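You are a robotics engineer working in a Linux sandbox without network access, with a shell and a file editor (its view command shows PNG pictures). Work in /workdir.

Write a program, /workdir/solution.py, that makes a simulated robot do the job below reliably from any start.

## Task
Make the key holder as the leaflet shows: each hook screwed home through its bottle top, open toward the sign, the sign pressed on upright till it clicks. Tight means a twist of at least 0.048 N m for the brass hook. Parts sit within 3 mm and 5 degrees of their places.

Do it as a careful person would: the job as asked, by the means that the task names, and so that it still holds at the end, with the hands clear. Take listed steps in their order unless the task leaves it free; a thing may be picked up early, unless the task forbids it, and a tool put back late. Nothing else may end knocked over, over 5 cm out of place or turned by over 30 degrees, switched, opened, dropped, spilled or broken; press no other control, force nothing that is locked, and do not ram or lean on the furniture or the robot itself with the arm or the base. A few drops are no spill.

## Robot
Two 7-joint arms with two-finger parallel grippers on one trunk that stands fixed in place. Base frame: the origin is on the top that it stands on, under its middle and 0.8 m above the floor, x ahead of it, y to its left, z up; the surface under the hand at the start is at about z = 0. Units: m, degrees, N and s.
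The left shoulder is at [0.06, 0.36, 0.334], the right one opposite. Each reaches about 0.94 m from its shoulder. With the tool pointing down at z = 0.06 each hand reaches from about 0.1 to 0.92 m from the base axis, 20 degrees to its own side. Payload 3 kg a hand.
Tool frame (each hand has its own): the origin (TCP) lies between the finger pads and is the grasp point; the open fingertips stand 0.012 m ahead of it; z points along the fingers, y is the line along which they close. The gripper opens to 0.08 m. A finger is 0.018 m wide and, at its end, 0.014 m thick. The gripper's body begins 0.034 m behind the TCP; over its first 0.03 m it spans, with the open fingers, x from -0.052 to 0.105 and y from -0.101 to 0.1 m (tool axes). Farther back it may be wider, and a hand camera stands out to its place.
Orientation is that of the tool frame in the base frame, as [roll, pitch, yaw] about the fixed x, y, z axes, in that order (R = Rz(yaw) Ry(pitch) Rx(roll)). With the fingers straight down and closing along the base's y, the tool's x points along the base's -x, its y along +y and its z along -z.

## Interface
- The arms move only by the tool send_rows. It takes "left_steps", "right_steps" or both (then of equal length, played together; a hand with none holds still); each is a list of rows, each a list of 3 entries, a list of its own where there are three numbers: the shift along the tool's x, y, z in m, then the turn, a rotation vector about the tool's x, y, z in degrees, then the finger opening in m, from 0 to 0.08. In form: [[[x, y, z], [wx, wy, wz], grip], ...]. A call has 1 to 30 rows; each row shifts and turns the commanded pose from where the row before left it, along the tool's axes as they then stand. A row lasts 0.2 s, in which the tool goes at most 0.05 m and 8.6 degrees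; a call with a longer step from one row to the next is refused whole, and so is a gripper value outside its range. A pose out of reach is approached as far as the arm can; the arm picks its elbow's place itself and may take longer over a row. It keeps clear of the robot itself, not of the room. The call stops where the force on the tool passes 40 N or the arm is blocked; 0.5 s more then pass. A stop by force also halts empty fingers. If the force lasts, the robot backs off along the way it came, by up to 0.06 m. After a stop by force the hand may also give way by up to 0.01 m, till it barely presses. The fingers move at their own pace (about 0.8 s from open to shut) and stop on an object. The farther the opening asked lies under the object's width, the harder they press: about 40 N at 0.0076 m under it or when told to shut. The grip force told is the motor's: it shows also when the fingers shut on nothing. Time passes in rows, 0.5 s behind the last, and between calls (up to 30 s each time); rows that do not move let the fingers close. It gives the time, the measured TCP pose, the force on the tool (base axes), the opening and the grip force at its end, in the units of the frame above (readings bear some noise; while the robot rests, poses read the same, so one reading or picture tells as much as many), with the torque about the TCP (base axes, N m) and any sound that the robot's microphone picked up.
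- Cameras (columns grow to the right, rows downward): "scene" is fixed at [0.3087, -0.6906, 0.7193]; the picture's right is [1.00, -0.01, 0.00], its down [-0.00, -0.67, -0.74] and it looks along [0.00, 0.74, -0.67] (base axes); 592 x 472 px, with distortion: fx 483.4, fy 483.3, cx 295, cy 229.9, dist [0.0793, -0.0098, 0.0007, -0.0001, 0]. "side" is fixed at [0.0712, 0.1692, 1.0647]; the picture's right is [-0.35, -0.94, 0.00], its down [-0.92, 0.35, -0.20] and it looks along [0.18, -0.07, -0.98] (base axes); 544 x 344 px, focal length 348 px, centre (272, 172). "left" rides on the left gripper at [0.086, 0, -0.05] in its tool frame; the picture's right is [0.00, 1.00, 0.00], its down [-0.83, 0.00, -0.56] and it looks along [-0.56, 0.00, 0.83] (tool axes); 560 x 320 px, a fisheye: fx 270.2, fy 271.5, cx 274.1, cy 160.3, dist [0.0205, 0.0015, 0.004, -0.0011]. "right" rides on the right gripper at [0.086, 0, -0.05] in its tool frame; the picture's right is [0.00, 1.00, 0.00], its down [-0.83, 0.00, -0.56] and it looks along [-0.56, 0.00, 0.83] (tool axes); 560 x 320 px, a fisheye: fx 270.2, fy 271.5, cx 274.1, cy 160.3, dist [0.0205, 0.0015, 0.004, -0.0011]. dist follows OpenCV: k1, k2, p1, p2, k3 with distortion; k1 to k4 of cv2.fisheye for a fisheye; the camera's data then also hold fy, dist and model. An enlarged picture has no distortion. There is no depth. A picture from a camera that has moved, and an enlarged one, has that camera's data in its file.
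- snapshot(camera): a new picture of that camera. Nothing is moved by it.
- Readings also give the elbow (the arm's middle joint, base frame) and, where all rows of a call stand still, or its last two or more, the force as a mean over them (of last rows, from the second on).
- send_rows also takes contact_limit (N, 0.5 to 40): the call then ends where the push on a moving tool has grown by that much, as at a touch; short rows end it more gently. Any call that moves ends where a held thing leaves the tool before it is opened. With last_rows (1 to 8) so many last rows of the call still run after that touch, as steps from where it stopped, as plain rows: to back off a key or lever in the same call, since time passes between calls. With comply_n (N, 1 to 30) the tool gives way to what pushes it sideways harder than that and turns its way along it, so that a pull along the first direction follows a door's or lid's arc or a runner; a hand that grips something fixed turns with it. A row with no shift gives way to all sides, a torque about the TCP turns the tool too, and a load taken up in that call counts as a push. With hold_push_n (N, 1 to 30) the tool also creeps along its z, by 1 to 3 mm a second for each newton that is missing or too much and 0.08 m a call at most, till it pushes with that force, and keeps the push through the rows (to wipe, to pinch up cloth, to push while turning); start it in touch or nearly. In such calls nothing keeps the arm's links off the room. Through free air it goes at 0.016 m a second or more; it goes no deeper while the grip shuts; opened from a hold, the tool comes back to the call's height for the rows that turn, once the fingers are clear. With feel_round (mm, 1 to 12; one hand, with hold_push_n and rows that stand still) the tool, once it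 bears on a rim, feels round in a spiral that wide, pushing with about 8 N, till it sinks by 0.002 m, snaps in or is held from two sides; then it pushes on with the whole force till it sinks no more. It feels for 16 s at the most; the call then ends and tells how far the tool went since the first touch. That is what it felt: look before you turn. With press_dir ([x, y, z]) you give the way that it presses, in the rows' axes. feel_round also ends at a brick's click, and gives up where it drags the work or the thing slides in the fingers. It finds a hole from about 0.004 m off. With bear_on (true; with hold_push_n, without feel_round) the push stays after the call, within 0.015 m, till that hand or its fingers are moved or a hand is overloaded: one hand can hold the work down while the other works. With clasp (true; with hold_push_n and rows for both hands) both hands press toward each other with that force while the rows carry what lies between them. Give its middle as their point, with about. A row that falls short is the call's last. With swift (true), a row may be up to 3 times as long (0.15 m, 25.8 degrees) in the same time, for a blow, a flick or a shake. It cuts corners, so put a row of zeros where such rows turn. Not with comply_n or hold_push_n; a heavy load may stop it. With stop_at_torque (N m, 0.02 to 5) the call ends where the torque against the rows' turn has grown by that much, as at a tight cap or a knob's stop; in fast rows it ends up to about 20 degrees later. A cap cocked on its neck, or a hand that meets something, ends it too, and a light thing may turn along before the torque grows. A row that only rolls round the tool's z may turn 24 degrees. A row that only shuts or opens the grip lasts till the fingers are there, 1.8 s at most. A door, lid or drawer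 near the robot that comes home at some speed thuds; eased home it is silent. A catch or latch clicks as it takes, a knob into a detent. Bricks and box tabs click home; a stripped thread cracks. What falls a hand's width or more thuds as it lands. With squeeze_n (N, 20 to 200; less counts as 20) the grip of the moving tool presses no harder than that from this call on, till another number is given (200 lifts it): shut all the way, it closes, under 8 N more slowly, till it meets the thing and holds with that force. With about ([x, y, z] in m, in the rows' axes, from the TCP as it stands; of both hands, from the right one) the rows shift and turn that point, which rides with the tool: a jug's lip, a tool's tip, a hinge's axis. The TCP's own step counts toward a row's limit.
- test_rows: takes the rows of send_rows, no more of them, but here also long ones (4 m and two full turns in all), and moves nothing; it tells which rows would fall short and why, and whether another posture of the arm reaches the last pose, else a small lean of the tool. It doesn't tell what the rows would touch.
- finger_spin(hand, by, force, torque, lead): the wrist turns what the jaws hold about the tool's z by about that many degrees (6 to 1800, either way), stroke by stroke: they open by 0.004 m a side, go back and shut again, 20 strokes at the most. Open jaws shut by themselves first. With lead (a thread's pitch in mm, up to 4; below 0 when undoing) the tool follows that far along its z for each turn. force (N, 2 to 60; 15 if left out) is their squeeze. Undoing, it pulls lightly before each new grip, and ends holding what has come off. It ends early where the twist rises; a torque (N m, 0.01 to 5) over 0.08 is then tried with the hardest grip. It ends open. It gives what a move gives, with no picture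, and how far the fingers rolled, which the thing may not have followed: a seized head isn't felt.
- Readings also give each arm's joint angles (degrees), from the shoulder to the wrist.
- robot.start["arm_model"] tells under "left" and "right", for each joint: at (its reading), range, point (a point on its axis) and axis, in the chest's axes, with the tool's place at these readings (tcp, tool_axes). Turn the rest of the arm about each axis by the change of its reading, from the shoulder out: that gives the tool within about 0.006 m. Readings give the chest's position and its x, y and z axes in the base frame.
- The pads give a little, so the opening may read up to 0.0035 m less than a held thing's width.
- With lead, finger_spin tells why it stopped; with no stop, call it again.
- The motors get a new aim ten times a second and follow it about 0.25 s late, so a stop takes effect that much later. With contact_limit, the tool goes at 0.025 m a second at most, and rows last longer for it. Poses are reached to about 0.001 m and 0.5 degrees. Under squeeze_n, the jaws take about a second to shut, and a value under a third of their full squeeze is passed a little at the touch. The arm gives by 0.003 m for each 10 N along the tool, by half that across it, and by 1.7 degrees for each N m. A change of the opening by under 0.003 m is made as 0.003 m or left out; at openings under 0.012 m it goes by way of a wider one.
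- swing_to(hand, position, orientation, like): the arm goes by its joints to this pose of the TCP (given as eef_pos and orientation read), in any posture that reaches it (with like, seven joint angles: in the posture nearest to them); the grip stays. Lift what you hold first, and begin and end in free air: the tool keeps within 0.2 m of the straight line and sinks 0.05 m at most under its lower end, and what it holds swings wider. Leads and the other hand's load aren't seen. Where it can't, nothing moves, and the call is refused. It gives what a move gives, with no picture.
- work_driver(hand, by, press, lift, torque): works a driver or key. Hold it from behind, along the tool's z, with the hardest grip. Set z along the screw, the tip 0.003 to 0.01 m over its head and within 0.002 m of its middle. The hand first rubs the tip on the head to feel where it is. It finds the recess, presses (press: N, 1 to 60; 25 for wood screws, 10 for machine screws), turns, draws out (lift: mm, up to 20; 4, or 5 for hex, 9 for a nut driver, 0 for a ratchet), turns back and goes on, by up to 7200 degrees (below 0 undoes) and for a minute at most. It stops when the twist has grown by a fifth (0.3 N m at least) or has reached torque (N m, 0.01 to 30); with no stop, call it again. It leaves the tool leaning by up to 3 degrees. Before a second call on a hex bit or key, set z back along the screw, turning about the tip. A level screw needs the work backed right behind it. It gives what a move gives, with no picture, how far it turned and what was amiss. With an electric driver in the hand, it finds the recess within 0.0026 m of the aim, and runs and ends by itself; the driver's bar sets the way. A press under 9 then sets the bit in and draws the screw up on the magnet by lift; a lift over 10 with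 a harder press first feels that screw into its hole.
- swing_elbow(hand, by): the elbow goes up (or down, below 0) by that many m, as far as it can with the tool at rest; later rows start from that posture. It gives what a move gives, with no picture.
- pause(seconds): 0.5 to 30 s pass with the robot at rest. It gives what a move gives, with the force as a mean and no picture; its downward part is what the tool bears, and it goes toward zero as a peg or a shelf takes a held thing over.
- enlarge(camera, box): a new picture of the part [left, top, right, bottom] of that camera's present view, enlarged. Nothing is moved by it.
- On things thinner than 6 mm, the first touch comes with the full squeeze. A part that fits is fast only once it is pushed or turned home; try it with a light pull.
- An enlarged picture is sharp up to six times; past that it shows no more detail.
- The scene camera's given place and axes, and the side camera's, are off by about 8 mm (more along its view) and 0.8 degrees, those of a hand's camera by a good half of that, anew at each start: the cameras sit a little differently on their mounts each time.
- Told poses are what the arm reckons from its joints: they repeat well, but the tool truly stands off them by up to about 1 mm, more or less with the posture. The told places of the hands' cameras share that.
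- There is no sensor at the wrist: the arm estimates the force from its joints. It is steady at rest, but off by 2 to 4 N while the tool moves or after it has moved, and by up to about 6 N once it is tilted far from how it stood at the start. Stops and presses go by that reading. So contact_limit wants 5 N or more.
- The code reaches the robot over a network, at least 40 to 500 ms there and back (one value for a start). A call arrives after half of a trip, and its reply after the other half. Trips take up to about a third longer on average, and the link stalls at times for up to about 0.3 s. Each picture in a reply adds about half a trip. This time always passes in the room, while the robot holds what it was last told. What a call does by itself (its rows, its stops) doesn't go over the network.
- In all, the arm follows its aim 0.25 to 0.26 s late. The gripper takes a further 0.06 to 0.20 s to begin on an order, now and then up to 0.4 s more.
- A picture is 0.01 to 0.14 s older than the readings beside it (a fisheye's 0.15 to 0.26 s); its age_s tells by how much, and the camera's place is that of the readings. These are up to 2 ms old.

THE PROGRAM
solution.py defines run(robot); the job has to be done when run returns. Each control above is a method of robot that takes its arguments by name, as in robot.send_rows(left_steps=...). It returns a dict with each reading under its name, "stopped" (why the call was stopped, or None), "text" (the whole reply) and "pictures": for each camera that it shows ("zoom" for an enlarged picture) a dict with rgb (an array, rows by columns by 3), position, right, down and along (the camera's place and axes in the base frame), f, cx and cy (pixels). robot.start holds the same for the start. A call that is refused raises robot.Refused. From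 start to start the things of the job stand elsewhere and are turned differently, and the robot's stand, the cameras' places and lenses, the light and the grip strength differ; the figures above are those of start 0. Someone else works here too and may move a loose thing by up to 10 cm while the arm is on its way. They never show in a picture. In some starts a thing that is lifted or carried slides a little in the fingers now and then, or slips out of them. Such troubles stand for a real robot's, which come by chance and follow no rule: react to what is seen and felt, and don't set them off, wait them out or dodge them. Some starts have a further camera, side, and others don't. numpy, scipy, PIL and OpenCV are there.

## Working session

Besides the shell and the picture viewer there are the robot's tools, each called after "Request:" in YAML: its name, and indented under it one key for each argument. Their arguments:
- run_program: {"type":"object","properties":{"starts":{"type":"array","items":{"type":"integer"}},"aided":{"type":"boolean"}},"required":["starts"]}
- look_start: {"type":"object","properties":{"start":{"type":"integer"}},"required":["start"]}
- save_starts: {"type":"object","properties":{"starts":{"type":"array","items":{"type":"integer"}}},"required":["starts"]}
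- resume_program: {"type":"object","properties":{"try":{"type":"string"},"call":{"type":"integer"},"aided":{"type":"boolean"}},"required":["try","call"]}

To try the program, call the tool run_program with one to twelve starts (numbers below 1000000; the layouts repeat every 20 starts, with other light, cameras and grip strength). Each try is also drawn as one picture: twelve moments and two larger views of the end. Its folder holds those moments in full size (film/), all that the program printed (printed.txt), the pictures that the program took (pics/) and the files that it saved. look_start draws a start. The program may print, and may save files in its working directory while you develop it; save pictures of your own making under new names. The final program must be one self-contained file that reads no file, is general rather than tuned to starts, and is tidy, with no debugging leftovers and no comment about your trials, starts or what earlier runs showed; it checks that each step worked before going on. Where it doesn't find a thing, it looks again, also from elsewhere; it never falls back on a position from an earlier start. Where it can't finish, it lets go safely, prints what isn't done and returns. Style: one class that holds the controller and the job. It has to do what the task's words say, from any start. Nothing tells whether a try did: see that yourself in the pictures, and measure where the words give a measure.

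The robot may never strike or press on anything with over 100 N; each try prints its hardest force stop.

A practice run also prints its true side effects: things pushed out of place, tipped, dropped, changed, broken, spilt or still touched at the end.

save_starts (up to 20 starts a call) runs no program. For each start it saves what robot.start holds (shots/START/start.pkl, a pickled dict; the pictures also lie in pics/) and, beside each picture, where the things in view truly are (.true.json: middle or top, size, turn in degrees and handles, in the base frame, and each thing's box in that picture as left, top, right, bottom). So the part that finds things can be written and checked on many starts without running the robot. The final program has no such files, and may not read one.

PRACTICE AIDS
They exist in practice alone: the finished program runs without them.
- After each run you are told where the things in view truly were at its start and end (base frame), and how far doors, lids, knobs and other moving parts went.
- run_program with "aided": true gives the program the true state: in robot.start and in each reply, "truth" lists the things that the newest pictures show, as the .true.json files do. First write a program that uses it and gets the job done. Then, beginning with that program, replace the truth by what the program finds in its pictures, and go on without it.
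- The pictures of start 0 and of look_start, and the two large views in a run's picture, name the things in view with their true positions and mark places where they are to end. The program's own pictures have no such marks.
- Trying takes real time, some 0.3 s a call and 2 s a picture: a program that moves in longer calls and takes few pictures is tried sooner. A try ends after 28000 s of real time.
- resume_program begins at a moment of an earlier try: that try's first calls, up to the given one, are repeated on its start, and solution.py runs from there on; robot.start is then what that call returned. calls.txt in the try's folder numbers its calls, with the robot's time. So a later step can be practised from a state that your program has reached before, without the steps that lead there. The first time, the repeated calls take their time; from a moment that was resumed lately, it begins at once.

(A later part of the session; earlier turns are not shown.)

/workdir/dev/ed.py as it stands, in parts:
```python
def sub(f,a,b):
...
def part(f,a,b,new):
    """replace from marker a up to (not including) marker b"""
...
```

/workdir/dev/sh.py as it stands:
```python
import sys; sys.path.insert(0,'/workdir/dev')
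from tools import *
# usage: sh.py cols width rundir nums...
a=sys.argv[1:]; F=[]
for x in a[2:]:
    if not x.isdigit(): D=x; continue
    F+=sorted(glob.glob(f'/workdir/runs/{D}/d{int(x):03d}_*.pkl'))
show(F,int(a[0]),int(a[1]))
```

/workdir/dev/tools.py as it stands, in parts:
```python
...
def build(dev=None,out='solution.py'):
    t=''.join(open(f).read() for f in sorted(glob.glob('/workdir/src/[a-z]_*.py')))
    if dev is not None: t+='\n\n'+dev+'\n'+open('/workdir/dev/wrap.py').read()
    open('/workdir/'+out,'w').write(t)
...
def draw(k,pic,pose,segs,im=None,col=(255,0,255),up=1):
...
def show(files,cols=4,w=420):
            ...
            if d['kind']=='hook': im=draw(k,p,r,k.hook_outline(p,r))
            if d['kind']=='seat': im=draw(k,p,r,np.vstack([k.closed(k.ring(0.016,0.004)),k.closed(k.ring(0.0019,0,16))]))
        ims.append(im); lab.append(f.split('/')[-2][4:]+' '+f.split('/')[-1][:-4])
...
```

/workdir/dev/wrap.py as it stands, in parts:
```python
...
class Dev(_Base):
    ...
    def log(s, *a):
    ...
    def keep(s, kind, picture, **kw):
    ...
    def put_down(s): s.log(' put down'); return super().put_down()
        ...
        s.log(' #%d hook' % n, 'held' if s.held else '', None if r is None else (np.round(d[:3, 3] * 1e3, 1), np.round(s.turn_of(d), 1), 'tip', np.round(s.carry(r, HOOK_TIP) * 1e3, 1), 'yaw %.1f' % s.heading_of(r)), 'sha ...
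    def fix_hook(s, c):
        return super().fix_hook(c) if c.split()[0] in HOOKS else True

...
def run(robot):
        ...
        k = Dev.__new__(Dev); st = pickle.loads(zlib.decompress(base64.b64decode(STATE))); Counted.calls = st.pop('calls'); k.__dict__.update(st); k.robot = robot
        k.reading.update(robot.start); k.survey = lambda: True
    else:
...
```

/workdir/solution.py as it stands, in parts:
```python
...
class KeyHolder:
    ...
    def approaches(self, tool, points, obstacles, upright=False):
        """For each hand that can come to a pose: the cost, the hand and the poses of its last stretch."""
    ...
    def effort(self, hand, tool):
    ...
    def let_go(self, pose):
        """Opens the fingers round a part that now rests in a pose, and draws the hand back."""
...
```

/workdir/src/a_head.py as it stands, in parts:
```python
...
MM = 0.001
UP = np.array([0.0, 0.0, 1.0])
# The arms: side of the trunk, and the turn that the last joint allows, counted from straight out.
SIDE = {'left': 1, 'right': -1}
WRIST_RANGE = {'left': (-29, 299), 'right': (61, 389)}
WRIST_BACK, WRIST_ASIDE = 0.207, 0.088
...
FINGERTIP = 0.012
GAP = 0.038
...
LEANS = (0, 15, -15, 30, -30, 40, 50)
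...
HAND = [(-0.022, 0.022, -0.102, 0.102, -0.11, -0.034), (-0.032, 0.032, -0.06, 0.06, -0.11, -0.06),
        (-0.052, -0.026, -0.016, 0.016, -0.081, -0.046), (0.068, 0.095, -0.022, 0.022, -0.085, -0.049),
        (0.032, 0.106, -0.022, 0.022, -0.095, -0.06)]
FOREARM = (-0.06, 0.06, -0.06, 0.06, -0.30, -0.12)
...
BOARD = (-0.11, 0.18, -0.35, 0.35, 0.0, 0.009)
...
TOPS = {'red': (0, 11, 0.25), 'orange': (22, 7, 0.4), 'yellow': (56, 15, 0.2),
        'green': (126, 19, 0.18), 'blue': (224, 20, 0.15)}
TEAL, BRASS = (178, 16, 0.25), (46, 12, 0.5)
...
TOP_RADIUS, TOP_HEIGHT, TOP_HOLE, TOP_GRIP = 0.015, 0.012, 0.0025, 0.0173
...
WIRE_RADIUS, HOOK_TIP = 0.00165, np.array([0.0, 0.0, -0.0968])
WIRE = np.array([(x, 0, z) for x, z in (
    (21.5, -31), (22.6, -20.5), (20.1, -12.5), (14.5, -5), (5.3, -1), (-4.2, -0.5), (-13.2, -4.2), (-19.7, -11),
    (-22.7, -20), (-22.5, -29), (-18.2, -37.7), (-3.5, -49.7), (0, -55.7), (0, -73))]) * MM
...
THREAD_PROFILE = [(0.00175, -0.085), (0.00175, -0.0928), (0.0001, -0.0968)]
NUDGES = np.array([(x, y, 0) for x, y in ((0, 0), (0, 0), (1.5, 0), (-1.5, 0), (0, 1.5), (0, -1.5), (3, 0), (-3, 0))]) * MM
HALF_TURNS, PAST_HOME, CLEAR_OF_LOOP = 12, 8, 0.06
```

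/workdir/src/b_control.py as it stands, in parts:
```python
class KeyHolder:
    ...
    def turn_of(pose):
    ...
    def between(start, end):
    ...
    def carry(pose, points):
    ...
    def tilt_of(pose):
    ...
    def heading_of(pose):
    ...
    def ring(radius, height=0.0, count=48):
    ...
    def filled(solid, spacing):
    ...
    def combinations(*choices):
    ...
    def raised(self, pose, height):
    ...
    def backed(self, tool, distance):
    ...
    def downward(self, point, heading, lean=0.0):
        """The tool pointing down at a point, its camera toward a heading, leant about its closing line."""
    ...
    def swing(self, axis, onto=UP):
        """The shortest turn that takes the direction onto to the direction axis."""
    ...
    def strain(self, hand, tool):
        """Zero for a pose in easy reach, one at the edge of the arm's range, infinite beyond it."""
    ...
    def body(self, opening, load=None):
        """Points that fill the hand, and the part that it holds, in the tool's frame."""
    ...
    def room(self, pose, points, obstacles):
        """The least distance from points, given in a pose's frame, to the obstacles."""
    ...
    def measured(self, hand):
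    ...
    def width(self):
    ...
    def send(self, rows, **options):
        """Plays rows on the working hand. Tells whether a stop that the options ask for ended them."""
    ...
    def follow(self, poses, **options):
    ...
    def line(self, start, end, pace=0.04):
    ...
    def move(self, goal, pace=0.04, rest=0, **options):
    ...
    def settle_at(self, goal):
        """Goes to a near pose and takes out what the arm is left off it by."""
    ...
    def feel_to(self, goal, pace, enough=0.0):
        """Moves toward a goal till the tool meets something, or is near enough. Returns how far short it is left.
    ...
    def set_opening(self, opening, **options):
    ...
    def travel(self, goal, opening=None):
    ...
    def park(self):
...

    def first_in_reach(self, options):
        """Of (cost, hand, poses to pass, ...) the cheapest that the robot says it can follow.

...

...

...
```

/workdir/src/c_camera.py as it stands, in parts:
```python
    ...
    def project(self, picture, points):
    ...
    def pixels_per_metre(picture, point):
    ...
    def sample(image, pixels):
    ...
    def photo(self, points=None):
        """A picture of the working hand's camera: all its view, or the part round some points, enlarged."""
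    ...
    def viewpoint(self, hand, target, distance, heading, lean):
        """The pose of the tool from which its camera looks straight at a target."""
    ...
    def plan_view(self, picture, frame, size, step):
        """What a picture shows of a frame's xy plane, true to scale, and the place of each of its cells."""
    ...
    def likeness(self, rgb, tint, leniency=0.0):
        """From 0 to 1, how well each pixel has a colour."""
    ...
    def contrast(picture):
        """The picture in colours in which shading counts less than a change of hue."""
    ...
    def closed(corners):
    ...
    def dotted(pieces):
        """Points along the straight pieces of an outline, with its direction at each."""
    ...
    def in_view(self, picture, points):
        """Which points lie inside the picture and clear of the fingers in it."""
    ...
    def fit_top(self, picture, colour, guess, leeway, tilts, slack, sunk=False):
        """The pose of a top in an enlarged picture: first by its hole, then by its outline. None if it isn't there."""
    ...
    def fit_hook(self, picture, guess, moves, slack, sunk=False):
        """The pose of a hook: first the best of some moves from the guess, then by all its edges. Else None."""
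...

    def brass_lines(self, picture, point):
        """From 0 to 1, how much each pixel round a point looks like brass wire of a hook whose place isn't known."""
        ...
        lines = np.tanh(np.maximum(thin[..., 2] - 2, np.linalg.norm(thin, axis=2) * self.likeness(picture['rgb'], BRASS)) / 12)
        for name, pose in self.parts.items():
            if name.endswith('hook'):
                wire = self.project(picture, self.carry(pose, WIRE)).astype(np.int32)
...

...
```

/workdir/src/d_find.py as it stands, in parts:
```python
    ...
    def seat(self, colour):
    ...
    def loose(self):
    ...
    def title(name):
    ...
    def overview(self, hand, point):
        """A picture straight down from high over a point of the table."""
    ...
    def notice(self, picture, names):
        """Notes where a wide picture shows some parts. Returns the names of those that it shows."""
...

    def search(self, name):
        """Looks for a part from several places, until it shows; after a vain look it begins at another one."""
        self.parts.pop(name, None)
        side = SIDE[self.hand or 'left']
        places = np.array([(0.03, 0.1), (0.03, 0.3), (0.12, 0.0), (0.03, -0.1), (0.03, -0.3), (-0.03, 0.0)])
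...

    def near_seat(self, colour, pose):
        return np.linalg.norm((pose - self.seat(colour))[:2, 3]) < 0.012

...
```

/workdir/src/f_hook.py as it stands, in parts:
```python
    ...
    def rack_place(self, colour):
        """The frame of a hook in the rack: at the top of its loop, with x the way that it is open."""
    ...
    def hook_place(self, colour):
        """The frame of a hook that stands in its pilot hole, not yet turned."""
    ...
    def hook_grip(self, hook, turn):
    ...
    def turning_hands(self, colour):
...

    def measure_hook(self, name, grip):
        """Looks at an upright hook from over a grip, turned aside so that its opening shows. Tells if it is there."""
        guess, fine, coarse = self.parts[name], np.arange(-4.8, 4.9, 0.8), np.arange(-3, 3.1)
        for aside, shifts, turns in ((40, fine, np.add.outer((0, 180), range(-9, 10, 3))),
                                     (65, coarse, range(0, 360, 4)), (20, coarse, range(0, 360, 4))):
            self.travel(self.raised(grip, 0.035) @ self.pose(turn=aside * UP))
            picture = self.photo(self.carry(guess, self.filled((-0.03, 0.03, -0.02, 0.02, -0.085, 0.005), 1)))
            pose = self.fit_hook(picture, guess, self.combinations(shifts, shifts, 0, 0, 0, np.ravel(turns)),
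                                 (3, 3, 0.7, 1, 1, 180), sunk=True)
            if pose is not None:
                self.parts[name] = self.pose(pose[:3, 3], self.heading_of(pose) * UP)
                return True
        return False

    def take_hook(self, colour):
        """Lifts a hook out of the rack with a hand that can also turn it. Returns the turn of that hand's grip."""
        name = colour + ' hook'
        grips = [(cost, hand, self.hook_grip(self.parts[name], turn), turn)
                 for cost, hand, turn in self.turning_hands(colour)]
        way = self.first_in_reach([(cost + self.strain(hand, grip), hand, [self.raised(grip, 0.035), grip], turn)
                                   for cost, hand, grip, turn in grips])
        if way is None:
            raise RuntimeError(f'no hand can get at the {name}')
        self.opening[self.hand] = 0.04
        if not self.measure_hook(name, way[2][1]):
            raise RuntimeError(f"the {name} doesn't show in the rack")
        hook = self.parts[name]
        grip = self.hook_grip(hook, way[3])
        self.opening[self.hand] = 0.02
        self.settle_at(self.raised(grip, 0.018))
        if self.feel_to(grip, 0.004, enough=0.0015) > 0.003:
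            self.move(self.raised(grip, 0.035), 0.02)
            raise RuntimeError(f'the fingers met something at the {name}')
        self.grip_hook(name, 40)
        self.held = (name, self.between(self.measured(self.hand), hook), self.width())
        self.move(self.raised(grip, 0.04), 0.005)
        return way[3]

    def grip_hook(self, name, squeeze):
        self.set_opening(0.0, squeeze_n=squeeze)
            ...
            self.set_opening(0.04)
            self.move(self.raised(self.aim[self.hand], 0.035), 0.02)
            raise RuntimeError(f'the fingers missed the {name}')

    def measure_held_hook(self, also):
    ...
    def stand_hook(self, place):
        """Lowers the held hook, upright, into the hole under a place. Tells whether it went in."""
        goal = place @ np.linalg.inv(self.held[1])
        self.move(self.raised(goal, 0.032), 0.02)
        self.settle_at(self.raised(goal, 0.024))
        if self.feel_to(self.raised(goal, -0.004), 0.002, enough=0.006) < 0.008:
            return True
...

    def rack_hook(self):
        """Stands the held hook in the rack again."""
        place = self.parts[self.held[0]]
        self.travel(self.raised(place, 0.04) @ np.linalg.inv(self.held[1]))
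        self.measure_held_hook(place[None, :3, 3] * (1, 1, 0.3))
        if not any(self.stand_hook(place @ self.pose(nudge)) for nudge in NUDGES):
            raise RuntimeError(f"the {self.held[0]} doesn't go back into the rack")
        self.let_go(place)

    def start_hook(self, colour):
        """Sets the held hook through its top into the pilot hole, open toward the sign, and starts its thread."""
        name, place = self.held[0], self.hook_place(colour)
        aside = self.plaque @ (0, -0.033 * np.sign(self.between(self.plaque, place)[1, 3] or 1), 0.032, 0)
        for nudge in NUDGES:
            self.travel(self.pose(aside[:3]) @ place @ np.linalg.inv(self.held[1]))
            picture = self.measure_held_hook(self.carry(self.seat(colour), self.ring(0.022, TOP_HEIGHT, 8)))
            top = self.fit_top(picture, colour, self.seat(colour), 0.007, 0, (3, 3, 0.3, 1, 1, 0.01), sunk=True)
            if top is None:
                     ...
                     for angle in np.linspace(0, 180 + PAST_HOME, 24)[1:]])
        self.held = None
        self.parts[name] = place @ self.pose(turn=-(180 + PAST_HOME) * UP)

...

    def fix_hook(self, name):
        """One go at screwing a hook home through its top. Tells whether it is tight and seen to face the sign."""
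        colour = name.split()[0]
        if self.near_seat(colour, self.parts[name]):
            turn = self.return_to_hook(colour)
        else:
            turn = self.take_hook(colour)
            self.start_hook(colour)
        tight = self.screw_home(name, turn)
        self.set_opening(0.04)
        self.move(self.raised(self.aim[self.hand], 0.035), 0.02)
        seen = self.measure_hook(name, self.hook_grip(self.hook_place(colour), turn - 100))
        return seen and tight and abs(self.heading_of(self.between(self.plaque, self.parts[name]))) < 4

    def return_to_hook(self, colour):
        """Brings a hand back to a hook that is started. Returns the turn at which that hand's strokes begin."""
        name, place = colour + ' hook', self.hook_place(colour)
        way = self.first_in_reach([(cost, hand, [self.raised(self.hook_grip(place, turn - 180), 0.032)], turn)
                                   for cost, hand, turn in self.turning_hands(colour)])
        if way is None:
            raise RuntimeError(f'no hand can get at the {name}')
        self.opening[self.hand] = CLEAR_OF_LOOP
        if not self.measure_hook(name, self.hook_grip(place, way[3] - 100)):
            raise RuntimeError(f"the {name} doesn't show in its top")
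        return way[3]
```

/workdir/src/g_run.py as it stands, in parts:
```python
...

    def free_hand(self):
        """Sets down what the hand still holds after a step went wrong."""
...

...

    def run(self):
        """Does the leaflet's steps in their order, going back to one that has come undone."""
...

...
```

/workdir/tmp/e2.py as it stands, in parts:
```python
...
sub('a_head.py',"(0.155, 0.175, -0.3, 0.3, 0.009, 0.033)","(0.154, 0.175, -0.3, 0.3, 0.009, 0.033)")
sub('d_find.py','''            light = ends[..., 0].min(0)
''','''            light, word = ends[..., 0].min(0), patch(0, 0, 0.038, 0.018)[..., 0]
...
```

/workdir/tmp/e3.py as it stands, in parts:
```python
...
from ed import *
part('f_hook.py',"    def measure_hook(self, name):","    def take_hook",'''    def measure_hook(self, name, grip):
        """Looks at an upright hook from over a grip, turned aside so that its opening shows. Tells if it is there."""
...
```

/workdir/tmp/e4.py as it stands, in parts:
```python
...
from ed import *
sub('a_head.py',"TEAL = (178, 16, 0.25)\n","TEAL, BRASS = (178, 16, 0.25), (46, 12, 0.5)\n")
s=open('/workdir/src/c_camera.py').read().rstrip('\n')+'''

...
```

```bash
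cd /workdir && cp -r src tmp/src_bak_1340 && cat > tmp/e1.py <<'EOF'
import sys; sys.path.insert(0,'/workdir/dev')
from ed import *
sub('a_head.py',"SIDE = {'left': 1, 'right': -1}\n","SIDE, OTHER = {'left': 1, 'right': -1}, {'left': 'right', 'right': 'left'}\n")
sub('a_head.py',"HALF_TURNS, PAST_HOME, CLEAR_OF_LOOP = 12, 8, 0.06\n\n\n\n","HALF_TURNS, PAST_HOME, CLEAR_OF_LOOP, HOOK_GAP = 12, 8, 0.06, 0.02\nSHANK_GRIPS, HANDING_OVER = (-0.09, -0.063), (0.38, 0.0, 0.26)\n\n\n")
sub('a_head.py',"NUDGES = np.array([(x, y, 0) for x, y in ((0, 0), (0, 0), (1.5, 0), (-1.5, 0), (0, 1.5), (0, -1.5), (3, 0), (-3, 0))]) * MM",
 "NUDGES = np.array([(x, y, 0) for x, y in (\n    (0, 0), (0, 0), (1.5, 0), (-1.5, 0), (0, 1.5), (0, -1.5), (3, 0), (-3, 0))]) * MM")
sub('b_control.py',"        self.held = None\n        self.plaque","        self.held, self.held_aside = None, None\n        self.plaque")
sub('b_control.py',"        for name, pose in self.parts.items():\n            if name != but","        if self.held_aside:\n            found += [(self.aim[OTHER[self.hand]], solid, 0.0) for solid in HAND + [FOREARM]]\n        for name, pose in self.parts.items():\n            if name != but")
sub('b_control.py',"            self.parts.pop(name, None)\n            raise","            if name in self.loose():\n                del self.parts[name]\n            raise")
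sub('b_control.py',"    def first_in_reach(self, options):",'''    def switch_to(self, hand):
        """Makes this the working hand while the other one stays where it is, with what it holds."""
        self.hand, self.held, self.held_aside = hand, self.held_aside, self.held

    def first_in_reach(self, options):''')
part('c_camera.py',"    def brass_lines(",None,'''    def brass_lines(self, name, picture, point):
        """From 0 to 1, how much each pixel round a point looks like brass wire that is no other hook's."""
        scale = self.pixels_per_metre(picture, point) * MM
        behind = cv2.medianBlur(picture['rgb'], 2 * int(6 * scale) + 1)
        thin = self.contrast(picture) - self.contrast({'rgb': behind})
        tinted = np.linalg.norm(thin, axis=2) * self.likeness(picture['rgb'], BRASS)
        lines = np.tanh(np.maximum(thin[..., 2] - 2, tinted) / 12)
        for other, pose in self.parts.items():
            if other.endswith('hook') and other != name:
                wire = self.project(picture, self.carry(pose, WIRE)).astype(np.int32)
                cv2.polylines(lines, [wire], False, 0.0, int(7 * scale))
        return lines, scale

    def trace_hook(self, name, pictures, poses, spread):
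        """Breeds poses of a hook toward the one whose wire lies on brass in all pictures. Returns it and its score.

        Spread tells how far the poses may be off, in mm.
        """
        wire = self.dotted(self.closed(np.vstack([WIRE, HOOK_TIP]))[:-1])[0][::2]
        middle, chance = wire.mean(0), np.random.default_rng(0)
        views = [(picture, *self.brass_lines(name, picture, poses[:, :3, 3].mean(0))) for picture in pictures]
        for stride in np.geomspace(spread, 0.25, 22):
            points = wire @ poses[:, :3, :3].transpose(0, 2, 1) + poses[:, None, :3, 3]
            found = [self.sample(cv2.GaussianBlur(lines, (0, 0), (0.9 + 0.35 * stride) * scale),
                                 self.project(picture, points)) for picture, lines, scale in views]
            facing = np.max([np.abs(poses[:, :3, 1] @ picture['eye'][:3, 2]) for picture in pictures], 0)
            scores = np.mean(np.sqrt(np.maximum(found, 0)), (0, 2)) * facing ** (0.03 + 0.05 * stride)
            best = poses[np.argsort(-scores)[:int(12 + 25 * stride)]]
            moves = np.tile(np.eye(4), (3000, 1, 1))
            sizes = stride * chance.uniform(0.2, 1, (3000, 1))
            moves[:, :3, :3] = Rotation.from_rotvec(3 * sizes * chance.normal(size=(3000, 3)), degrees=True).as_matrix()
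            moves[:, :3, 3] = middle - moves[:, :3, :3] @ middle + sizes * MM * chance.normal(size=(3000, 3))
            poses = np.vstack([best, best[chance.integers(len(best), size=3000)] @ moves])
        return poses[0], scores.max()

    def lying_hooks(self, name, picture):
        """Poses of a flat hook, turned every way, for each place round the board at which a picture shows brass."""
        frame = self.plaque @ self.pose((0, 0, 0.025))
        lines, scale = self.brass_lines(name, picture, frame[:3, 3])
        lines = cv2.GaussianBlur(lines, (0, 0), 1.5 * scale)
        view, cells = self.plan_view({**picture, 'rgb': lines}, frame, (0.42, 0.8), 2 * MM)
        view[~self.in_view(picture, cells) | (view < cv2.dilate(view, np.ones((3, 3))))] = 0
        places = cells.reshape(-1, 3)[np.argsort(-view.ravel())[:400]]
        turns = np.array([self.pose(turn=heading * UP) @ self.pose(turn=(side, 0, 0))
                          for heading in range(0, 360, 10) for side in (90, -90)])
        poses = np.tile(turns, (len(places), 1, 1))
        poses[:, :3, 3] = np.repeat(places, len(turns), 0) - poses[:, :3, :3] @ WIRE[-4]
        return poses

''')
part('d_find.py',"    def search(self, name):","    def near_seat(",'''    def overviews(self):
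        """Wide pictures from several places, one by one; after a vain look they begin at another one."""
        side = SIDE[self.hand or 'left']
        places = np.array([(0.03, 0.1), (0.03, 0.3), (0.12, 0.0), (0.03, -0.1), (0.03, -0.3), (-0.03, 0.0)])
        for x, y in np.roll(places, -len(self.vain_views), 0):
            hand = 'left' if (y or 1) * side > 0 else 'right'
            yield self.overview(hand, self.carry(self.plaque, (x, y * side, 0))[:2])

    def search(self, name):
        self.parts.pop(name, None)
        if not any(name in self.notice(picture, self.loose()) for picture in self.overviews()):
            raise RuntimeError(f'the {self.title(name)} is nowhere in sight')

''')
part('f_hook.py',"    def measure_hook(","    def grip_hook(",'''    def measure_hook(self, name, grip):
        """Looks at an upright hook from over a grip, turned aside so that its opening shows. Tells if it is there."""
        guess, fine, coarse = self.parts[name], np.arange(-4.8, 4.9, 0.8), np.arange(-3, 3.1)
        as_guessed = self.combinations(fine, fine, 0, 0, 0, np.add.outer((0, 180), range(-9, 10, 3)).ravel())
        any_way = self.combinations(coarse, coarse, (-2, 0, 2), 0, 0, range(0, 360, 4))
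        for aside, moves in ((40, as_guessed), (65, any_way), (20, any_way)):
            self.travel(self.raised(grip, 0.035) @ self.pose(turn=aside * UP), 0.04)
            picture = self.photo(self.carry(guess, self.filled((-0.03, 0.03, -0.02, 0.02, -0.085, 0.005), 1)))
            pose = self.fit_hook(picture, guess, moves, (3, 3, 0.7, 1, 1, 180), sunk=True)
            if pose is not None:
                self.parts[name] = self.pose(pose[:3, 3], self.heading_of(pose) * UP)
                return True
        return False

    def come_to_hook(self, name, started):
        """Brings a hand that can turn it over a standing hook. Returns its grip's turn; None if no hook shows."""
        colour = name.split()[0]
        place, on = (self.hook_place(colour), 100) if started else (self.parts[name], 0)
        grips = [(cost, hand, self.hook_grip(place, turn - on), turn) for cost, hand, turn in self.turning_hands(colour)]
        way = self.first_in_reach([(cost + self.strain(hand, grip), hand, [self.raised(grip, 0.035), grip], turn)
                                   for cost, hand, grip, turn in grips])
        if way is None:
            raise RuntimeError(f'no hand can get at the {name}')
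        return way[3] if self.measure_hook(name, way[2][1]) else None

    def take_hook(self, name, grip):
        """Goes from just before a grip on a hook into it and shuts the fingers."""
        self.opening[self.hand] = HOOK_GAP
        self.settle_at(self.backed(grip, 0.018))
        if self.feel_to(grip, 0.004, enough=0.0015) > 0.003:
            self.move(self.backed(grip, 0.035), 0.02)
            raise RuntimeError(f'the fingers met something at the {name}')
        self.grip_hook(name, 40)
        self.held = (name, self.between(self.measured(self.hand), self.parts[name]), self.width())

''')
sub('f_hook.py',"""            self.move(self.raised(self.aim[self.hand], 0.035), 0.02)
            raise RuntimeError(f'the fingers missed""","""            self.move(self.backed(self.aim[self.hand], 0.035), 0.02)
            raise RuntimeError(f'the fingers missed""")
sub('f_hook.py','''        goal = place @ np.linalg.inv(self.held[1])
        self.move(self.raised(goal, 0.032), 0.02)
''','''        goal = place @ np.linalg.inv(self.held[1])
        self.parts[self.held[0]] = place
        self.move(self.raised(goal, 0.032), 0.02)
''')
part('f_hook.py',"    def rack_hook(","    def start_hook(",'''    def rack_hook(self):
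        """Stands the held hook in the rack again, open either way."""
        name, in_hand, _ = self.held
        places = [self.rack_place(name.split()[0]) @ self.pose(turn=turn * UP) for turn in (0, 180)]
        tools = [self.raised(place, 0.04) @ np.linalg.inv(in_hand) for place in places]
        way = self.first_in_reach([(self.strain(self.hand, tool), self.hand, [tool], place)
                                   for tool, place in zip(tools, places)])
        if way is None:
            raise RuntimeError(f"the hand can't bring the {name} to the rack")
        _, _, (above,), place = way
        self.travel(above)
        self.measure_held_hook(place[None, :3, 3] * (1, 1, 0.3))
        if not any(self.stand_hook(place @ self.pose(nudge)) for nudge in NUDGES):
            raise RuntimeError(f"the {name} doesn't go back into the rack")
        self.let_go(place)

''')
part('f_hook.py',"    def fix_hook(",None,'''    def fix_hook(self, name):
        """One go at screwing a hook home through its top. Tells whether it is tight and seen to face the sign."""
        colour = name.split()[0]
        started = self.near_seat(colour, self.parts[name])
        turn = self.come_to_hook(name, started) if self.tilt_of(self.parts[name]) < 1 else None
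        if turn is None:
            self.retrieve_hook(name)
            return False
        if not started:
            grip = self.hook_grip(self.parts[name], turn)
            self.take_hook(name, grip)
            self.move(self.raised(grip, 0.04), 0.005)
            self.start_hook(colour)
        tight = self.screw_home(name, turn)
        self.set_opening(0.04)
        self.move(self.raised(self.aim[self.hand], 0.035), 0.02)
        seen = self.measure_hook(name, self.hook_grip(self.hook_place(colour), turn - 100))
        return seen and tight and abs(self.heading_of(self.between(self.plaque, self.parts[name]))) < 4

    # ---- A hook that has fallen ----

    def trace_closely(self, name, guess, hands):
        """Looks from two sides at a hook that may lie in any pose near a guess. Tells whether it shows."""
        middle, views, pictures = self.carry(guess, HOOK_TIP / 2), [], []
        obstacles, others, points = self.obstacles(), self.obstacles(but=name), self.body(0.08)
        for hand in hands:
            for heading, lean in self.combinations(range(0, 360, 30), (-10, 5, 20, 34, 55)):
                tool = self.viewpoint(hand, middle, 0.22, heading, lean)
                eye = tool @ self.mount[hand]
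                if self.room(tool, points, obstacles) > 0.016:
                    hidden = self.room(eye, np.outer(np.arange(0, 0.19, 0.01), UP), others) < 0.01
                    cost = self.strain(hand, tool) + hidden - abs(eye[:3, 2] @ guess[:3, 1])
                    views.append((cost, hand, tool, eye[:3, 2]))
        for _ in range(2):
            way = self.first_in_reach([(cost + self.effort(hand, tool), hand, [tool]) for cost, hand, tool, along in views
                                       if all(along @ picture['eye'][:3, 2] < 0.75 for picture in pictures)])
            if way is None:
                return False
            self.travel(way[2][0], 0.08)
            pictures.append(self.photo(self.carry(guess, self.filled((-0.04, 0.04, -0.02, 0.02, -0.11, 0.02), 1))))
        pose, score = self.trace_hook(name, pictures, guess[None], 10)
        if score > 0.68:
            self.parts[name] = pose
        return score > 0.68

    def loop_grasps(self, name):
        obstacles, points = self.obstacles(but=name), self.body(HOOK_GAP)
        return [way for turn in (0, 180)
                for way in self.approaches(self.hook_grip(self.parts[name], turn), points, obstacles)]

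    def shank_grasps(self, name):
        """The ways to pinch a lying hook's shank from above, each with the pose that the shut fingers turn it to."""
        hook, ways = self.parts[name], []
        obstacles, points = self.obstacles(but=name), self.body(HOOK_GAP)
        to_tip = np.degrees(np.arctan2(-hook[1, 2], -hook[0, 2]))
        for along, end, skew, lean, roll in self.combinations(SHANK_GRIPS, (0, 180), (0, -20, 20), LEANS, (0, -20, 20)):
            point = self.carry(hook, along * UP)
            pinch = self.downward(point, to_tip + end + skew, lean) @ self.pose(turn=(roll, 0, 0))
            lying = self.between(pinch, hook)
            if self.carry(lying, WIRE)[:, 2].min() < -0.03:
                continue
            square = pinch @ self.pose(turn=self.swing(lying[:3, 2] * (1, 0, 1), lying[:3, 2])) @ lying
            awkward = abs(lean) / 45 + (abs(skew) + abs(roll)) / 20 + end / 360 + (along != SHANK_GRIPS[0])
            for depth in (8, 6, 4.5, 3, 1.5):
                found = self.approaches(self.backed(pinch, FINGERTIP - depth * MM), points, obstacles)
                ways += [(cost + awkward + max(0.0, 5 - depth), hand, poses, square) for cost, hand, poses in found]
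                if found:
                    break
        return ways

    def retrieve_hook(self, name):
        """Finds a hook that isn't where it stood and picks it up: by its loop if that stands up, else by its shank."""
        for picture in self.overviews():
            guess, score = self.trace_hook(name, [picture], self.lying_hooks(name, picture), 5)
            if score > 0.55 and self.trace_closely(name, guess, SIDE):
                break
        else:
            raise RuntimeError(f'the {name} is nowhere in sight')
        hook = self.parts[name]
        if self.tilt_of(hook) < 5:
            self.parts[name] = self.pose(hook[:3, 3], self.heading_of(hook) * UP)
            return
        way = self.first_in_reach([(*way, hook) for way in self.loop_grasps(name)] + self.shank_grasps(name))
        if way is None:
            raise RuntimeError(f'no hand can get at the {name}')
        _, _, (above, _, grip), self.parts[name] = way
        self.travel(above, HOOK_GAP)
        self.take_hook(name, grip)
        self.move(above, 0.008)

    def hand_over(self):
        """Holds out a hook by its shank, has the other hand take it by the loop, and lets go."""
        name, in_hand, _ = self.held
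        giver, taker, ways = self.hand, OTHER[self.hand], []
        obstacles, points = self.obstacles(), self.body(HOOK_GAP)
        for aside, tilt, roll in self.combinations(range(-40, 41, 20), (30, 45, 60), range(0, 360, 15)):
            hook = (self.pose(HANDING_OVER, (90 * SIDE[taker] + aside) * UP) @ self.pose(turn=(0, tilt, 0))
                    @ self.pose(turn=roll * UP))
            tool = hook @ np.linalg.inv(in_hand)
            if tool[2, 2] < -0.3 and tool[1, 2] * SIDE[taker] > 0.2 and self.room(tool, points, obstacles) > 0.016:
                taking = min(self.strain(taker, self.hook_grip(hook, turn)) for turn in (0, 180))
                cost = self.strain(giver, tool) + taking + (abs(aside) + abs(tilt - 45) + self.tilt_of(tool) / 2) / 60
                ways.append((cost, giver, [tool]))
        way = self.first_in_reach(ways)
        if way is None:
            raise RuntimeError(f"the hand can't hold out the {name}")
        self.travel(way[2][0])
        self.parts[name] = self.aim[giver] @ in_hand
        self.switch_to(taker)
        if not self.trace_closely(name, self.parts[name], [taker]):
            raise RuntimeError(f"the {name} doesn't show in the other hand")
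        way = self.first_in_reach([way for way in self.loop_grasps(name) if way[1] == taker])
        if way is None:
            raise RuntimeError(f"the other hand can't take the {name}")
        self.travel(way[2][0], HOOK_GAP)
        self.take_hook(name, way[2][2])
        self.switch_to(giver)
        self.let_go(self.parts[name])

''')
part('g_run.py',"    def free_hand(","    def run(self)",'''    def tried(self, step, *arguments):
        """Runs a step. Tells whether it worked."""
        try:
            return step(*arguments)
        except (RuntimeError, self.robot.Refused) as trouble:
            self.note(trouble)
            return False

    def go_on_with_holder(self):
        """Where the waiting hand holds a part, parks the empty one and makes the holder the working hand."""
        if self.held_aside:
            holder = OTHER[self.hand]
            self.park()
            self.switch_to(holder)

    def put_away(self):
        """Sets the held part where it can be taken anew: a hook in the rack, another part on a free place."""
        self.go_on_with_holder()
        if not self.held[0].endswith('hook'):
            return self.put_down()
        if self.tilt_of(self.held[1]) > 30:
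            self.hand_over()
            self.go_on_with_holder()
        return self.rack_hook()

    def let_down(self):
        """Lowers the held part, just as it is held, onto the end of the board and lets go."""
        self.go_on_with_holder()
        tool = self.downward(self.carry(self.plaque, (0.03, 0.28 * SIDE[self.hand], BOARD[5])), 180)
        tool = self.raised(tool, self.body(GAP, self.held)[:, 2].max())
        self.travel(self.raised(tool, 0.04))
        self.feel_to(tool, 0.004)
        self.let_go(self.aim[self.hand] @ self.held[1])

    def attempt(self, step, *arguments):
        """One go at a step, once the hands are empty. Tells whether it worked."""
        for way in (self.put_away, self.put_away, self.let_down):
            if self.held or self.held_aside:
                self.tried(way)
        return not (self.held or self.held_aside) and self.tried(step, *arguments)

''')
EOF
python3 tmp/e1.py && cat >> tmp/wrap_add.py <<'EOF'
EOF
python3 - <<'EOF'
import sys; sys.path.insert(0,'/workdir/dev')
from ed import *
sub('/workdir/dev/wrap.py',"    def fix_hook(s, c):",'''    def trace_hook(s, name, pictures, poses, spread):
        r, score = super().trace_hook(name, pictures, poses, spread)
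        ns = [s.keep('trace', p, name=name, res=r, score=score, guess=poses[0]) for p in pictures]
        c = s.carry(r, (0, 0, -0.047)); T = sorted([t for t in s.reading.get('truth') or [] if 'hook' in t['name'] and 'centre' in t], key=lambda t: np.linalg.norm(t['centre'] - c))
        s.log(' #%s trace' % ns, np.round(c * 1e3, 1), 'tilt %.0f' % np.degrees(np.arccos(r[2, 2])), 'score %.2f' % score, T and (T[0]['centre'], T[0]['tilt']),
              '' if len(poses) > 1 else ('moved', np.round(s.between(poses[0], r)[:3, 3] * 1e3), np.round(s.turn_of(s.between(poses[0], r)))))
        return r, score
    def take_hook(s, name, grip):
        super().take_hook(name, grip); h = s.held[1]
        s.log(' took', name, s.hand, 'tool tilt %.0f hd %.0f' % (s.tilt_of(grip), s.heading_of(grip)), 'tcp in hook', np.round(np.linalg.inv(h)[:3, 3] * 1e3), 'rel %.0f' % s.tilt_of(h), 'w', s.width())
    def tried(s, step, *a):
        if step.__name__ in ('put_away', 'let_down'): s.log(' --', step.__name__)
        return super().tried(step, *a)
    def fix_hook(s, c):''')
sub('/workdir/dev/wrap.py',"k.reading.update(robot.start); k.survey","k.__dict__.setdefault('held_aside', None); k.__dict__.setdefault('refusals', []); k.__dict__.setdefault('blocked_grasps', []); k.reading.update(robot.start); k.survey")
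sub('/workdir/dev/tools.py',"            if d['kind']=='seat'","            if d['kind']=='trace': im=draw(k,p,r,k.closed(np.vstack([m.WIRE,m.HOOK_TIP]))[:-1])\n            if d['kind']=='seat'")
EOF
cat > tmp/s_slip.py <<'EOF'
VERBOSE=0; HOOKS=list(TOPS)
def SCRIPT(k):
    """SLIPS: {colour: share of the carry at which the fingers open}; the hook is then recovered to the rack (FULL: and screwed in)."""
    for colour,share in SLIPS.items():
        name=colour+' hook'; k.log('== drop',colour,share)
        turn=k.come_to_hook(name,False); grip=k.hook_grip(k.parts[name],turn); k.take_hook(name,grip); place=k.hook_place(colour)
        k.move(k.raised(grip,0.04 if share>=0 else -share),0.005)
        aside=k.plaque@(0,-0.033*np.sign(k.between(k.plaque,place)[1,3] or 1),0.032,0)
        goal=k.pose(aside[:3])@place@np.linalg.inv(k.held[1]); poses=k.line(k.aim[k.hand],goal,0.03)
        if share>1:
            k.follow(poses+[goal]*2); pic=k.measure_held_hook(k.carry(k.seat(colour),k.ring(0.022,TOP_HEIGHT,8)))
            top=k.fit_top(pic,colour,k.seat(colour),0.007,0,(3,3,0.3,1,1,0.01),sunk=True); place[:2,3]=k.carry(top,TOP_HEIGHT*UP)[:2]
            goal=place@np.linalg.inv(k.held[1]); k.parts[name]=place; k.move(k.raised(goal,0.032),0.02); k.settle_at(k.raised(goal,0.024)); k.move(k.raised(goal,share*1e-3),0.003,rest=2)
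        if share<0 or share>1: poses=[k.aim[k.hand]]; n=0
        else: n=int(share*len(poses)); poses=poses[:n+1]
        k.held=None
        rows=k.rows(poses+[poses[-1]]*4)
        for r in rows[max(0,n-1):]: r[2]=0.012
        k.opening[k.hand]=0.012; k.send(rows)
        k.log('truth',[(t['centre'],t['tilt'],t['yaw']) for t in k.reading.get('truth') or [] if 'hook' in t['name'] and t['tilt']>1])
        for go in range(GOES_):
            if k.attempt(k.fix_hook,name): k.done.add(name); break
            if not FULL and k.held:
                k.attempt(k.park)
                if k.tilt_of(k.parts[name])<1: break
    k.attempt(k.park)
EOF
python3 dev/tools.py "SLIPS={'red':0.5}; FULL=1; GOES_=4
$(cat tmp/s_slip.py)" 024_start40 195 && python3 -c "import ast;ast.parse(open('solution.py').read())"
```

```text
Traceback (most recent call last):
  File "/workdir/tmp/e1.py", line 4, in <module>
    sub('a_head.py',"HALF_TURNS, PAST_HOME, CLEAR_OF_LOOP = 12, 8, 0.06\n\n\n\n","HALF_TURNS, PAST_HOME, CLEAR_OF_LOOP, HOOK_GAP = 12, 8, 0.06, 0.02\nSHANK_GRIPS, HANDING_OVER = (-0.09, -0.063), (0.38, 0.0, 0.26)\n\n\n")
    ~~~^^^^^^^^^^^^^^^^^^^^^^^^^^^^^^^^^^^^^^^^^^^^^^^^^^^^^^^^^^^^^^^^^^^^^^^^^^^^^^^^^^^^^^^^^^^^^^^^^^^^^^^^^^^^^^^^^^^^^^^^^^^^^^^^^^^^^^^^^^^^^^^^^^^^^^^^^^^^^^^^^^^^^^^^^^^^^^^^^^^^^^^^^^^^^^^^^^^^^^^^^^^^^^^^^^^^^
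  File "/workdir/dev/ed.py", line 3, in sub
    s=open(f).read(); assert s.count(a)>=1,(f,a); open(f,'w').write(s.replace(a,b))
                             ^^^^^^^^^^^^^
AssertionError: ('/workdir/src/a_head.py', 'HALF_TURNS, PAST_HOME, CLEAR_OF_LOOP = 12, 8, 0.06\n\n\n\n')
```

Request:
resume_program:
  try: "024_start40"
  call: 195
  aided: true

```text
start 40: the program crashed; ended at 291 s after 0 calls; force stops 0; side effects: none; picture: runs/026_start40/film.png
truly, at the start (base frame, m): drilled red top middle [0.417, 0.331, 0.015], turned 70.0 degrees; drilled orange top middle [0.335, 0.367, 0.012], turned -54.0 degrees; drilled yellow top middle [0.199, 0.3, 0.015], turned -75.0 degrees; drilled green top middle [0.202, 0.217, 0.015], turned 52.0 degrees; drilled blue top middle [0.329, 0.286, 0.015], turned 120.0 degrees; brass hook middle [0.425, 0.16, 0.061], turned -90.0 degrees; brass hook middle [0.425, 0.085, 0.061], turned -90.0 degrees; brass hook middle [0.425, 0.01, 0.061], turned -90.0 degrees; brass hook middle [0.425, -0.065, 0.061], turned -90.0 degrees; brass hook middle [0.425, -0.14, 0.061], turned -90.0 degrees; white sign middle [0.27, -0.3, 0.016], turned -152.0 degrees; key holder leaflet middle [0.661, 0.158, 0.133], turned -78.0 degrees; key holder board middle [0.33, 0.01, 0.017], turned -90.0 degrees; teal plaque middle [0.295, 0.01, 0.022], turned -90.0 degrees; wooden hanger middle [0.668, 0.649, 0.006], turned -88.0 degrees; silver top board middle [0.36, 0.645, 0.024], turned -89.0 degrees
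truly, at the end (base frame, m): drilled red top middle [0.273, 0.161, 0.029], turned 68.0 degrees; drilled orange top middle [0.274, 0.085, 0.029], turned -162.0 degrees; drilled yellow top middle [0.274, 0.011, 0.029], turned -90.0 degrees; drilled green top middle [0.274, -0.064, 0.029], turned 37.0 degrees; drilled blue top middle [0.274, -0.139, 0.029], turned 105.0 degrees; brass hook middle [0.425, 0.16, 0.061], turned -90.0 degrees; brass hook middle [0.425, 0.085, 0.061], turned -90.0 degrees; brass hook middle [0.425, 0.01, 0.061], turned -90.0 degrees; brass hook middle [0.425, -0.065, 0.061], turned -90.0 degrees; brass hook middle [0.425, -0.14, 0.061], turned -90.0 degrees; white sign middle [0.328, 0.011, 0.034], turned -90.0 degrees; teal plaque middle [0.296, 0.01, 0.022], turned -90.0 degrees; key holder board middle [0.33, 0.01, 0.017], turned -90.0 degrees; bit holder middle [0.57, -0.551, 0.189], turned to 0.0 degrees (shut 0.0, open 360.0); direction switch middle [0.483, -0.509, 0.16], slid to 0.0 (shut 0.0, open 0.008); cordless screwdriver middle [0.488, -0.507, 0.13], turned -28.0 degrees
truly, parts that move: bit holder turns from 0 (shut) to 360 (open) degrees: 0 at the start, 0 to 0 on the way, 0 at the end; direction switch slides from 0 (shut) to 8 (open) mm: 0 at the start, 0 to 0 on the way, 0 at the end
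Traceback (most recent call last):
  File "solution.py", line 1691, in run
    if 'SCRIPT' in globals(): return SCRIPT(k)
                                     ~~~~~~^^^
  File "solution.py", line 1535, in SCRIPT
    turn=k.come_to_hook(name,False); grip=k.hook_grip(k.parts[name],turn); k.take_hook(name,grip); place=k.hook_place(colour)
         ^^^^^^^^^^^^^^
AttributeError: 'Dev' object has no attribute 'come_to_hook'
```

```bash
cd /workdir && ls tmp/src_bak_1340 && cp tmp/src_bak_1340/*.py src/ && tail -c 200 src/a_head.py | cat -A | tail -5; head -3 src/b_control.py | cat -A; grep -c "def trace_hook" dev/wrap.py; sed -n 4p tmp/e1.py
```

```text
a_head.py
b_control.py
c_camera.py
d_find.py
e_job.py
f_hook.py
g_run.py
8), (0.0001, -0.0968)]$
NUDGES = np.array([(x, y, 0) for x, y in ((0, 0), (0, 0), (1.5, 0), (-1.5, 0), (0, 1.5), (0, -1.5), (3, 0), (-3, 0))]) * MM$
HALF_TURNS, PAST_HOME, CLEAR_OF_LOOP = 12, 8, 0.06$
$
$
$
class KeyHolder:$
    """The controller of the two arms and their cameras, and the job that is done with them."""$
1
sub('a_head.py',"HALF_TURNS, PAST_HOME, CLEAR_OF_LOOP = 12, 8, 0.06\n\n\n\n","HALF_TURNS, PAST_HOME, CLEAR_OF_LOOP, HOOK_GAP = 12, 8, 0.06, 0.02\nSHANK_GRIPS, HANDING_OVER = (-0.09, -0.063), (0.38, 0.0, 0.26)\n\n\n")
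```

```bash
cd /workdir && python3 - <<'EOF'
s=open('tmp/e1.py').read()
s=s.replace('''CLEAR_OF_LOOP = 12, 8, 0.06\\n\\n\\n\\n"''','''CLEAR_OF_LOOP = 12, 8, 0.06\\n\\n\\n"''').replace('''(0.38, 0.0, 0.26)\\n\\n\\n")''','''(0.38, 0.0, 0.26)\\n\\n")''')
open('tmp/e1.py','w').write(s)
EOF
python3 tmp/e1.py && python3 dev/tools.py "SLIPS={'red':0.5}; FULL=1; GOES_=4
$(cat tmp/s_slip.py)" 024_start40 195 && python3 -c "import ast;ast.parse(open('solution.py').read())" && grep -c "def come_to_hook" solution.py && echo OK
```

```text
1
OK
```

Request:
resume_program:
  try: "024_start40"
  call: 195
  aided: true

```text
start 40: the program ran to its end; ended at 555 s after 118 calls; force stops 0; side effects: none; picture: runs/027_start40/film.png
truly, at the start (base frame, m): drilled red top middle [0.417, 0.331, 0.015], turned 70.0 degrees; drilled orange top middle [0.335, 0.367, 0.012], turned -54.0 degrees; drilled yellow top middle [0.199, 0.3, 0.015], turned -75.0 degrees; drilled green top middle [0.202, 0.217, 0.015], turned 52.0 degrees; drilled blue top middle [0.329, 0.286, 0.015], turned 120.0 degrees; brass hook middle [0.425, 0.16, 0.061], turned -90.0 degrees; brass hook middle [0.425, 0.085, 0.061], turned -90.0 degrees; brass hook middle [0.425, 0.01, 0.061], turned -90.0 degrees; brass hook middle [0.425, -0.065, 0.061], turned -90.0 degrees; brass hook middle [0.425, -0.14, 0.061], turned -90.0 degrees; white sign middle [0.27, -0.3, 0.016], turned -152.0 degrees; key holder leaflet middle [0.661, 0.158, 0.133], turned -78.0 degrees; key holder board middle [0.33, 0.01, 0.017], turned -90.0 degrees; teal plaque middle [0.295, 0.01, 0.022], turned -90.0 degrees; wooden hanger middle [0.668, 0.649, 0.006], turned -88.0 degrees; silver top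 board middle [0.36, 0.645, 0.024], turned -89.0 degrees
truly, at the end (base frame, m): drilled red top middle [0.273, 0.161, 0.029], turned 68.0 degrees; drilled orange top middle [0.273, 0.086, 0.029], turned 179.0 degrees; drilled yellow top middle [0.273, 0.011, 0.029], turned -90.0 degrees; drilled green top middle [0.273, -0.064, 0.029], turned 37.0 degrees; drilled blue top middle [0.272, -0.139, 0.029], turned 104.0 degrees; brass hook middle [0.273, 0.161, 0.063], turned -90.0 degrees; brass hook middle [0.425, 0.085, 0.061], turned -90.0 degrees; brass hook middle [0.425, 0.01, 0.061], turned -90.0 degrees; brass hook middle [0.425, -0.065, 0.061], turned -90.0 degrees; brass hook middle [0.425, -0.14, 0.061], turned -90.0 degrees; white sign middle [0.327, 0.01, 0.034], turned -90.0 degrees; bit holder middle [0.57, -0.551, 0.189], turned to 0.0 degrees (shut 0.0, open 360.0); direction switch middle [0.483, -0.509, 0.16], slid to 0.0 (shut 0.0, open 0.008); cordless screwdriver middle [0.488, -0.507, 0.13], turned -28.0 degrees; silver top board middle [0.36, 0.645, 0.024], turned -89.0 degrees; battery pack middle [0.487, -0.507, 0.03], turned -28.0 degrees
truly, parts that move: bit holder turns from 0 (shut) to 360 (open) degrees: 0 at the start, 0 to 0 on the way, 0 at the end; direction switch slides from 0 (shut) to 8 (open) mm: 0 at the start, 0 to 0 on the way, 0 at the end; screwdriver trigger slides from 0 (shut) to 8 (open) mm: -0 at the start, -0 to -0 on the way, -0 at the end
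```

```bash
cd /workdir && grep -v " T at " runs/027_start40/log.txt | cut -c1-250 | head -70
```

```text
[291] == drop red 0.5
[302]  #1 hook  (([-1.3,  0.4,  0.4]), ([0.3, 0.8, 0.1]), 'tip', ([423. , 160.9,  11.2]), 'yaw -0.2') share 0.92 ([0.425, 0.16, 0.061], -90.0, 0)
[307]     r 5 C at [424.3 160.7 106.4] off [0.  0.3 0.4] F [1.0, -0.5, 3.0] w 0.0198 Tz 0.11 hd -0.3 
[308]  took red hook right tool tilt 0 hd -0 tcp in hook [ 0. -0. -2.] rel 0 w 0.003
[312] truth [([0.302, 0.097, 0.037], 97, -91.0)]
[312] == fix_hook red hook call 205
[315]  #2 hook  None share 0.08 ([0.425, 0.085, 0.061], -90.0, 0)
[317]  #3 hook  None share 0.08 ([0.425, 0.085, 0.061], -90.0, 0)
[320]  #4 hook  None share 0.07 ([0.425, 0.085, 0.061], -90.0, 0)
[327]  #[5] trace [300.4  99.5  33.5] tilt 100 score 0.86 ([0.302, 0.097, 0.037], 97) 
[334]  #[6, 7] trace [302.6  97.8  36.5] tilt 96 score 0.94 ([0.302, 0.097, 0.037], 97) ('moved', ([ 2.,  6., -3.]), ([-4.,  2., -1.]))
[348]     r 5 C at [315.6  88.3  42.1] off [0.2 0.  0. ] F [0.5, -0.7, 3.2] w 0.0201 Tz 0.04 hd -56.6 
[349]  took red hook right tool tilt 0 hd -57 tcp in hook [  0.   4. -63.] rel 84 w 0.003
[351] == -> False
[351] == fix_hook red hook call 227
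[351]  -- put_away
[363]  #[8, 9] trace [379.6 -32.8 227.2] tilt 46 score 0.69 ([0.379, -0.034, 0.228], 47) ('moved', ([ 1., -1.,  0.]), ([ 1.,  1., -0.]))
[373]     l 5 C at [378.7  -1.2 259.1] off [ 0.7 -0.7  0.6] F [-1.3, 1.6, -0.6] w 0.0201 Tz 0.38 hd -168.1 
[375]  took red hook left tool tilt 46 hd -168 tcp in hook [-0.  1. -2.] rel 0 w 0.003
[388]  #10 hook held (([0.7, 0.8, 0.6]), ([ 0.4, -0.1,  0.5]), 'tip', ([425.8, 161.3,  51.5]), 'yaw 0.4') share 0.95 ([0.425, 0.161, 0.101], -90.0, 0)
[395]     l 15 C at [424.8 160.  105.8] off [ 0.2 -0.1  4.9] F [0.4, -0.1, 1.6] w 0.003 Tz 0.18 hd -0.4 STOP 15 (left
[409]  #11 hook  (([-1.4,  0.4,  0.4]), ([ 0.3,  0.8, -0.3]), 'tip', ([422.9, 160.9,  11.2]), 'yaw -0.6') share 0.91 ([0.425, 0.16, 0.061], -90.0, 0)
[414]     r 5 C at [425.  159.9 105.5] off [ 0.8 -0.5 -0.5] F [1.2, -0.1, 2.0] w 0.0198 Tz 0.18 hd -0.5 
[415]  took red hook right tool tilt 0 hd -1 tcp in hook [ 1. -0. -2.] rel 0 w 0.003
[419]  #12 hook held (([ 0.2, -0.4,  0.4]), ([-0.1, -0.1, -0.5]), 'tip', ([273.7, 126.8,  47.1]), 'yaw -0.8') share 0.89 ([0.275, 0.127, 0.097], -90.0, 1)
[419]  #13 top red held [272.8 160.8  28.5] tilt 0.6 err [-0.2 -0.2 -0.5] ttilt 0 share 0.84 slid [-0.7 -0.1 -0.1]
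[426]     r 14 C at [273.  160.7 110.9] off [-0.2  0.   5.1] F [-0.9, -1.5, 2.2] w 0.003 Tz 0.21 hd -0.1 STOP 14 (right
[549]  #14 hook  (([1. , 1.4, 0.6]), ([ 0.4, -0.1, -0.6]), 'tip', ([274. , 162.7,  13.4]), 'yaw -0.9') share 0.91 ([0.273, 0.161, 0.063], -90.0, 0)
[549] == -> True
[549] == park call 312
[555] == -> True
```

```bash
cd /workdir && python3 dev/sh.py 3 400 027_start40 5 6 7 8 9 10
```

```text
(no output)
```

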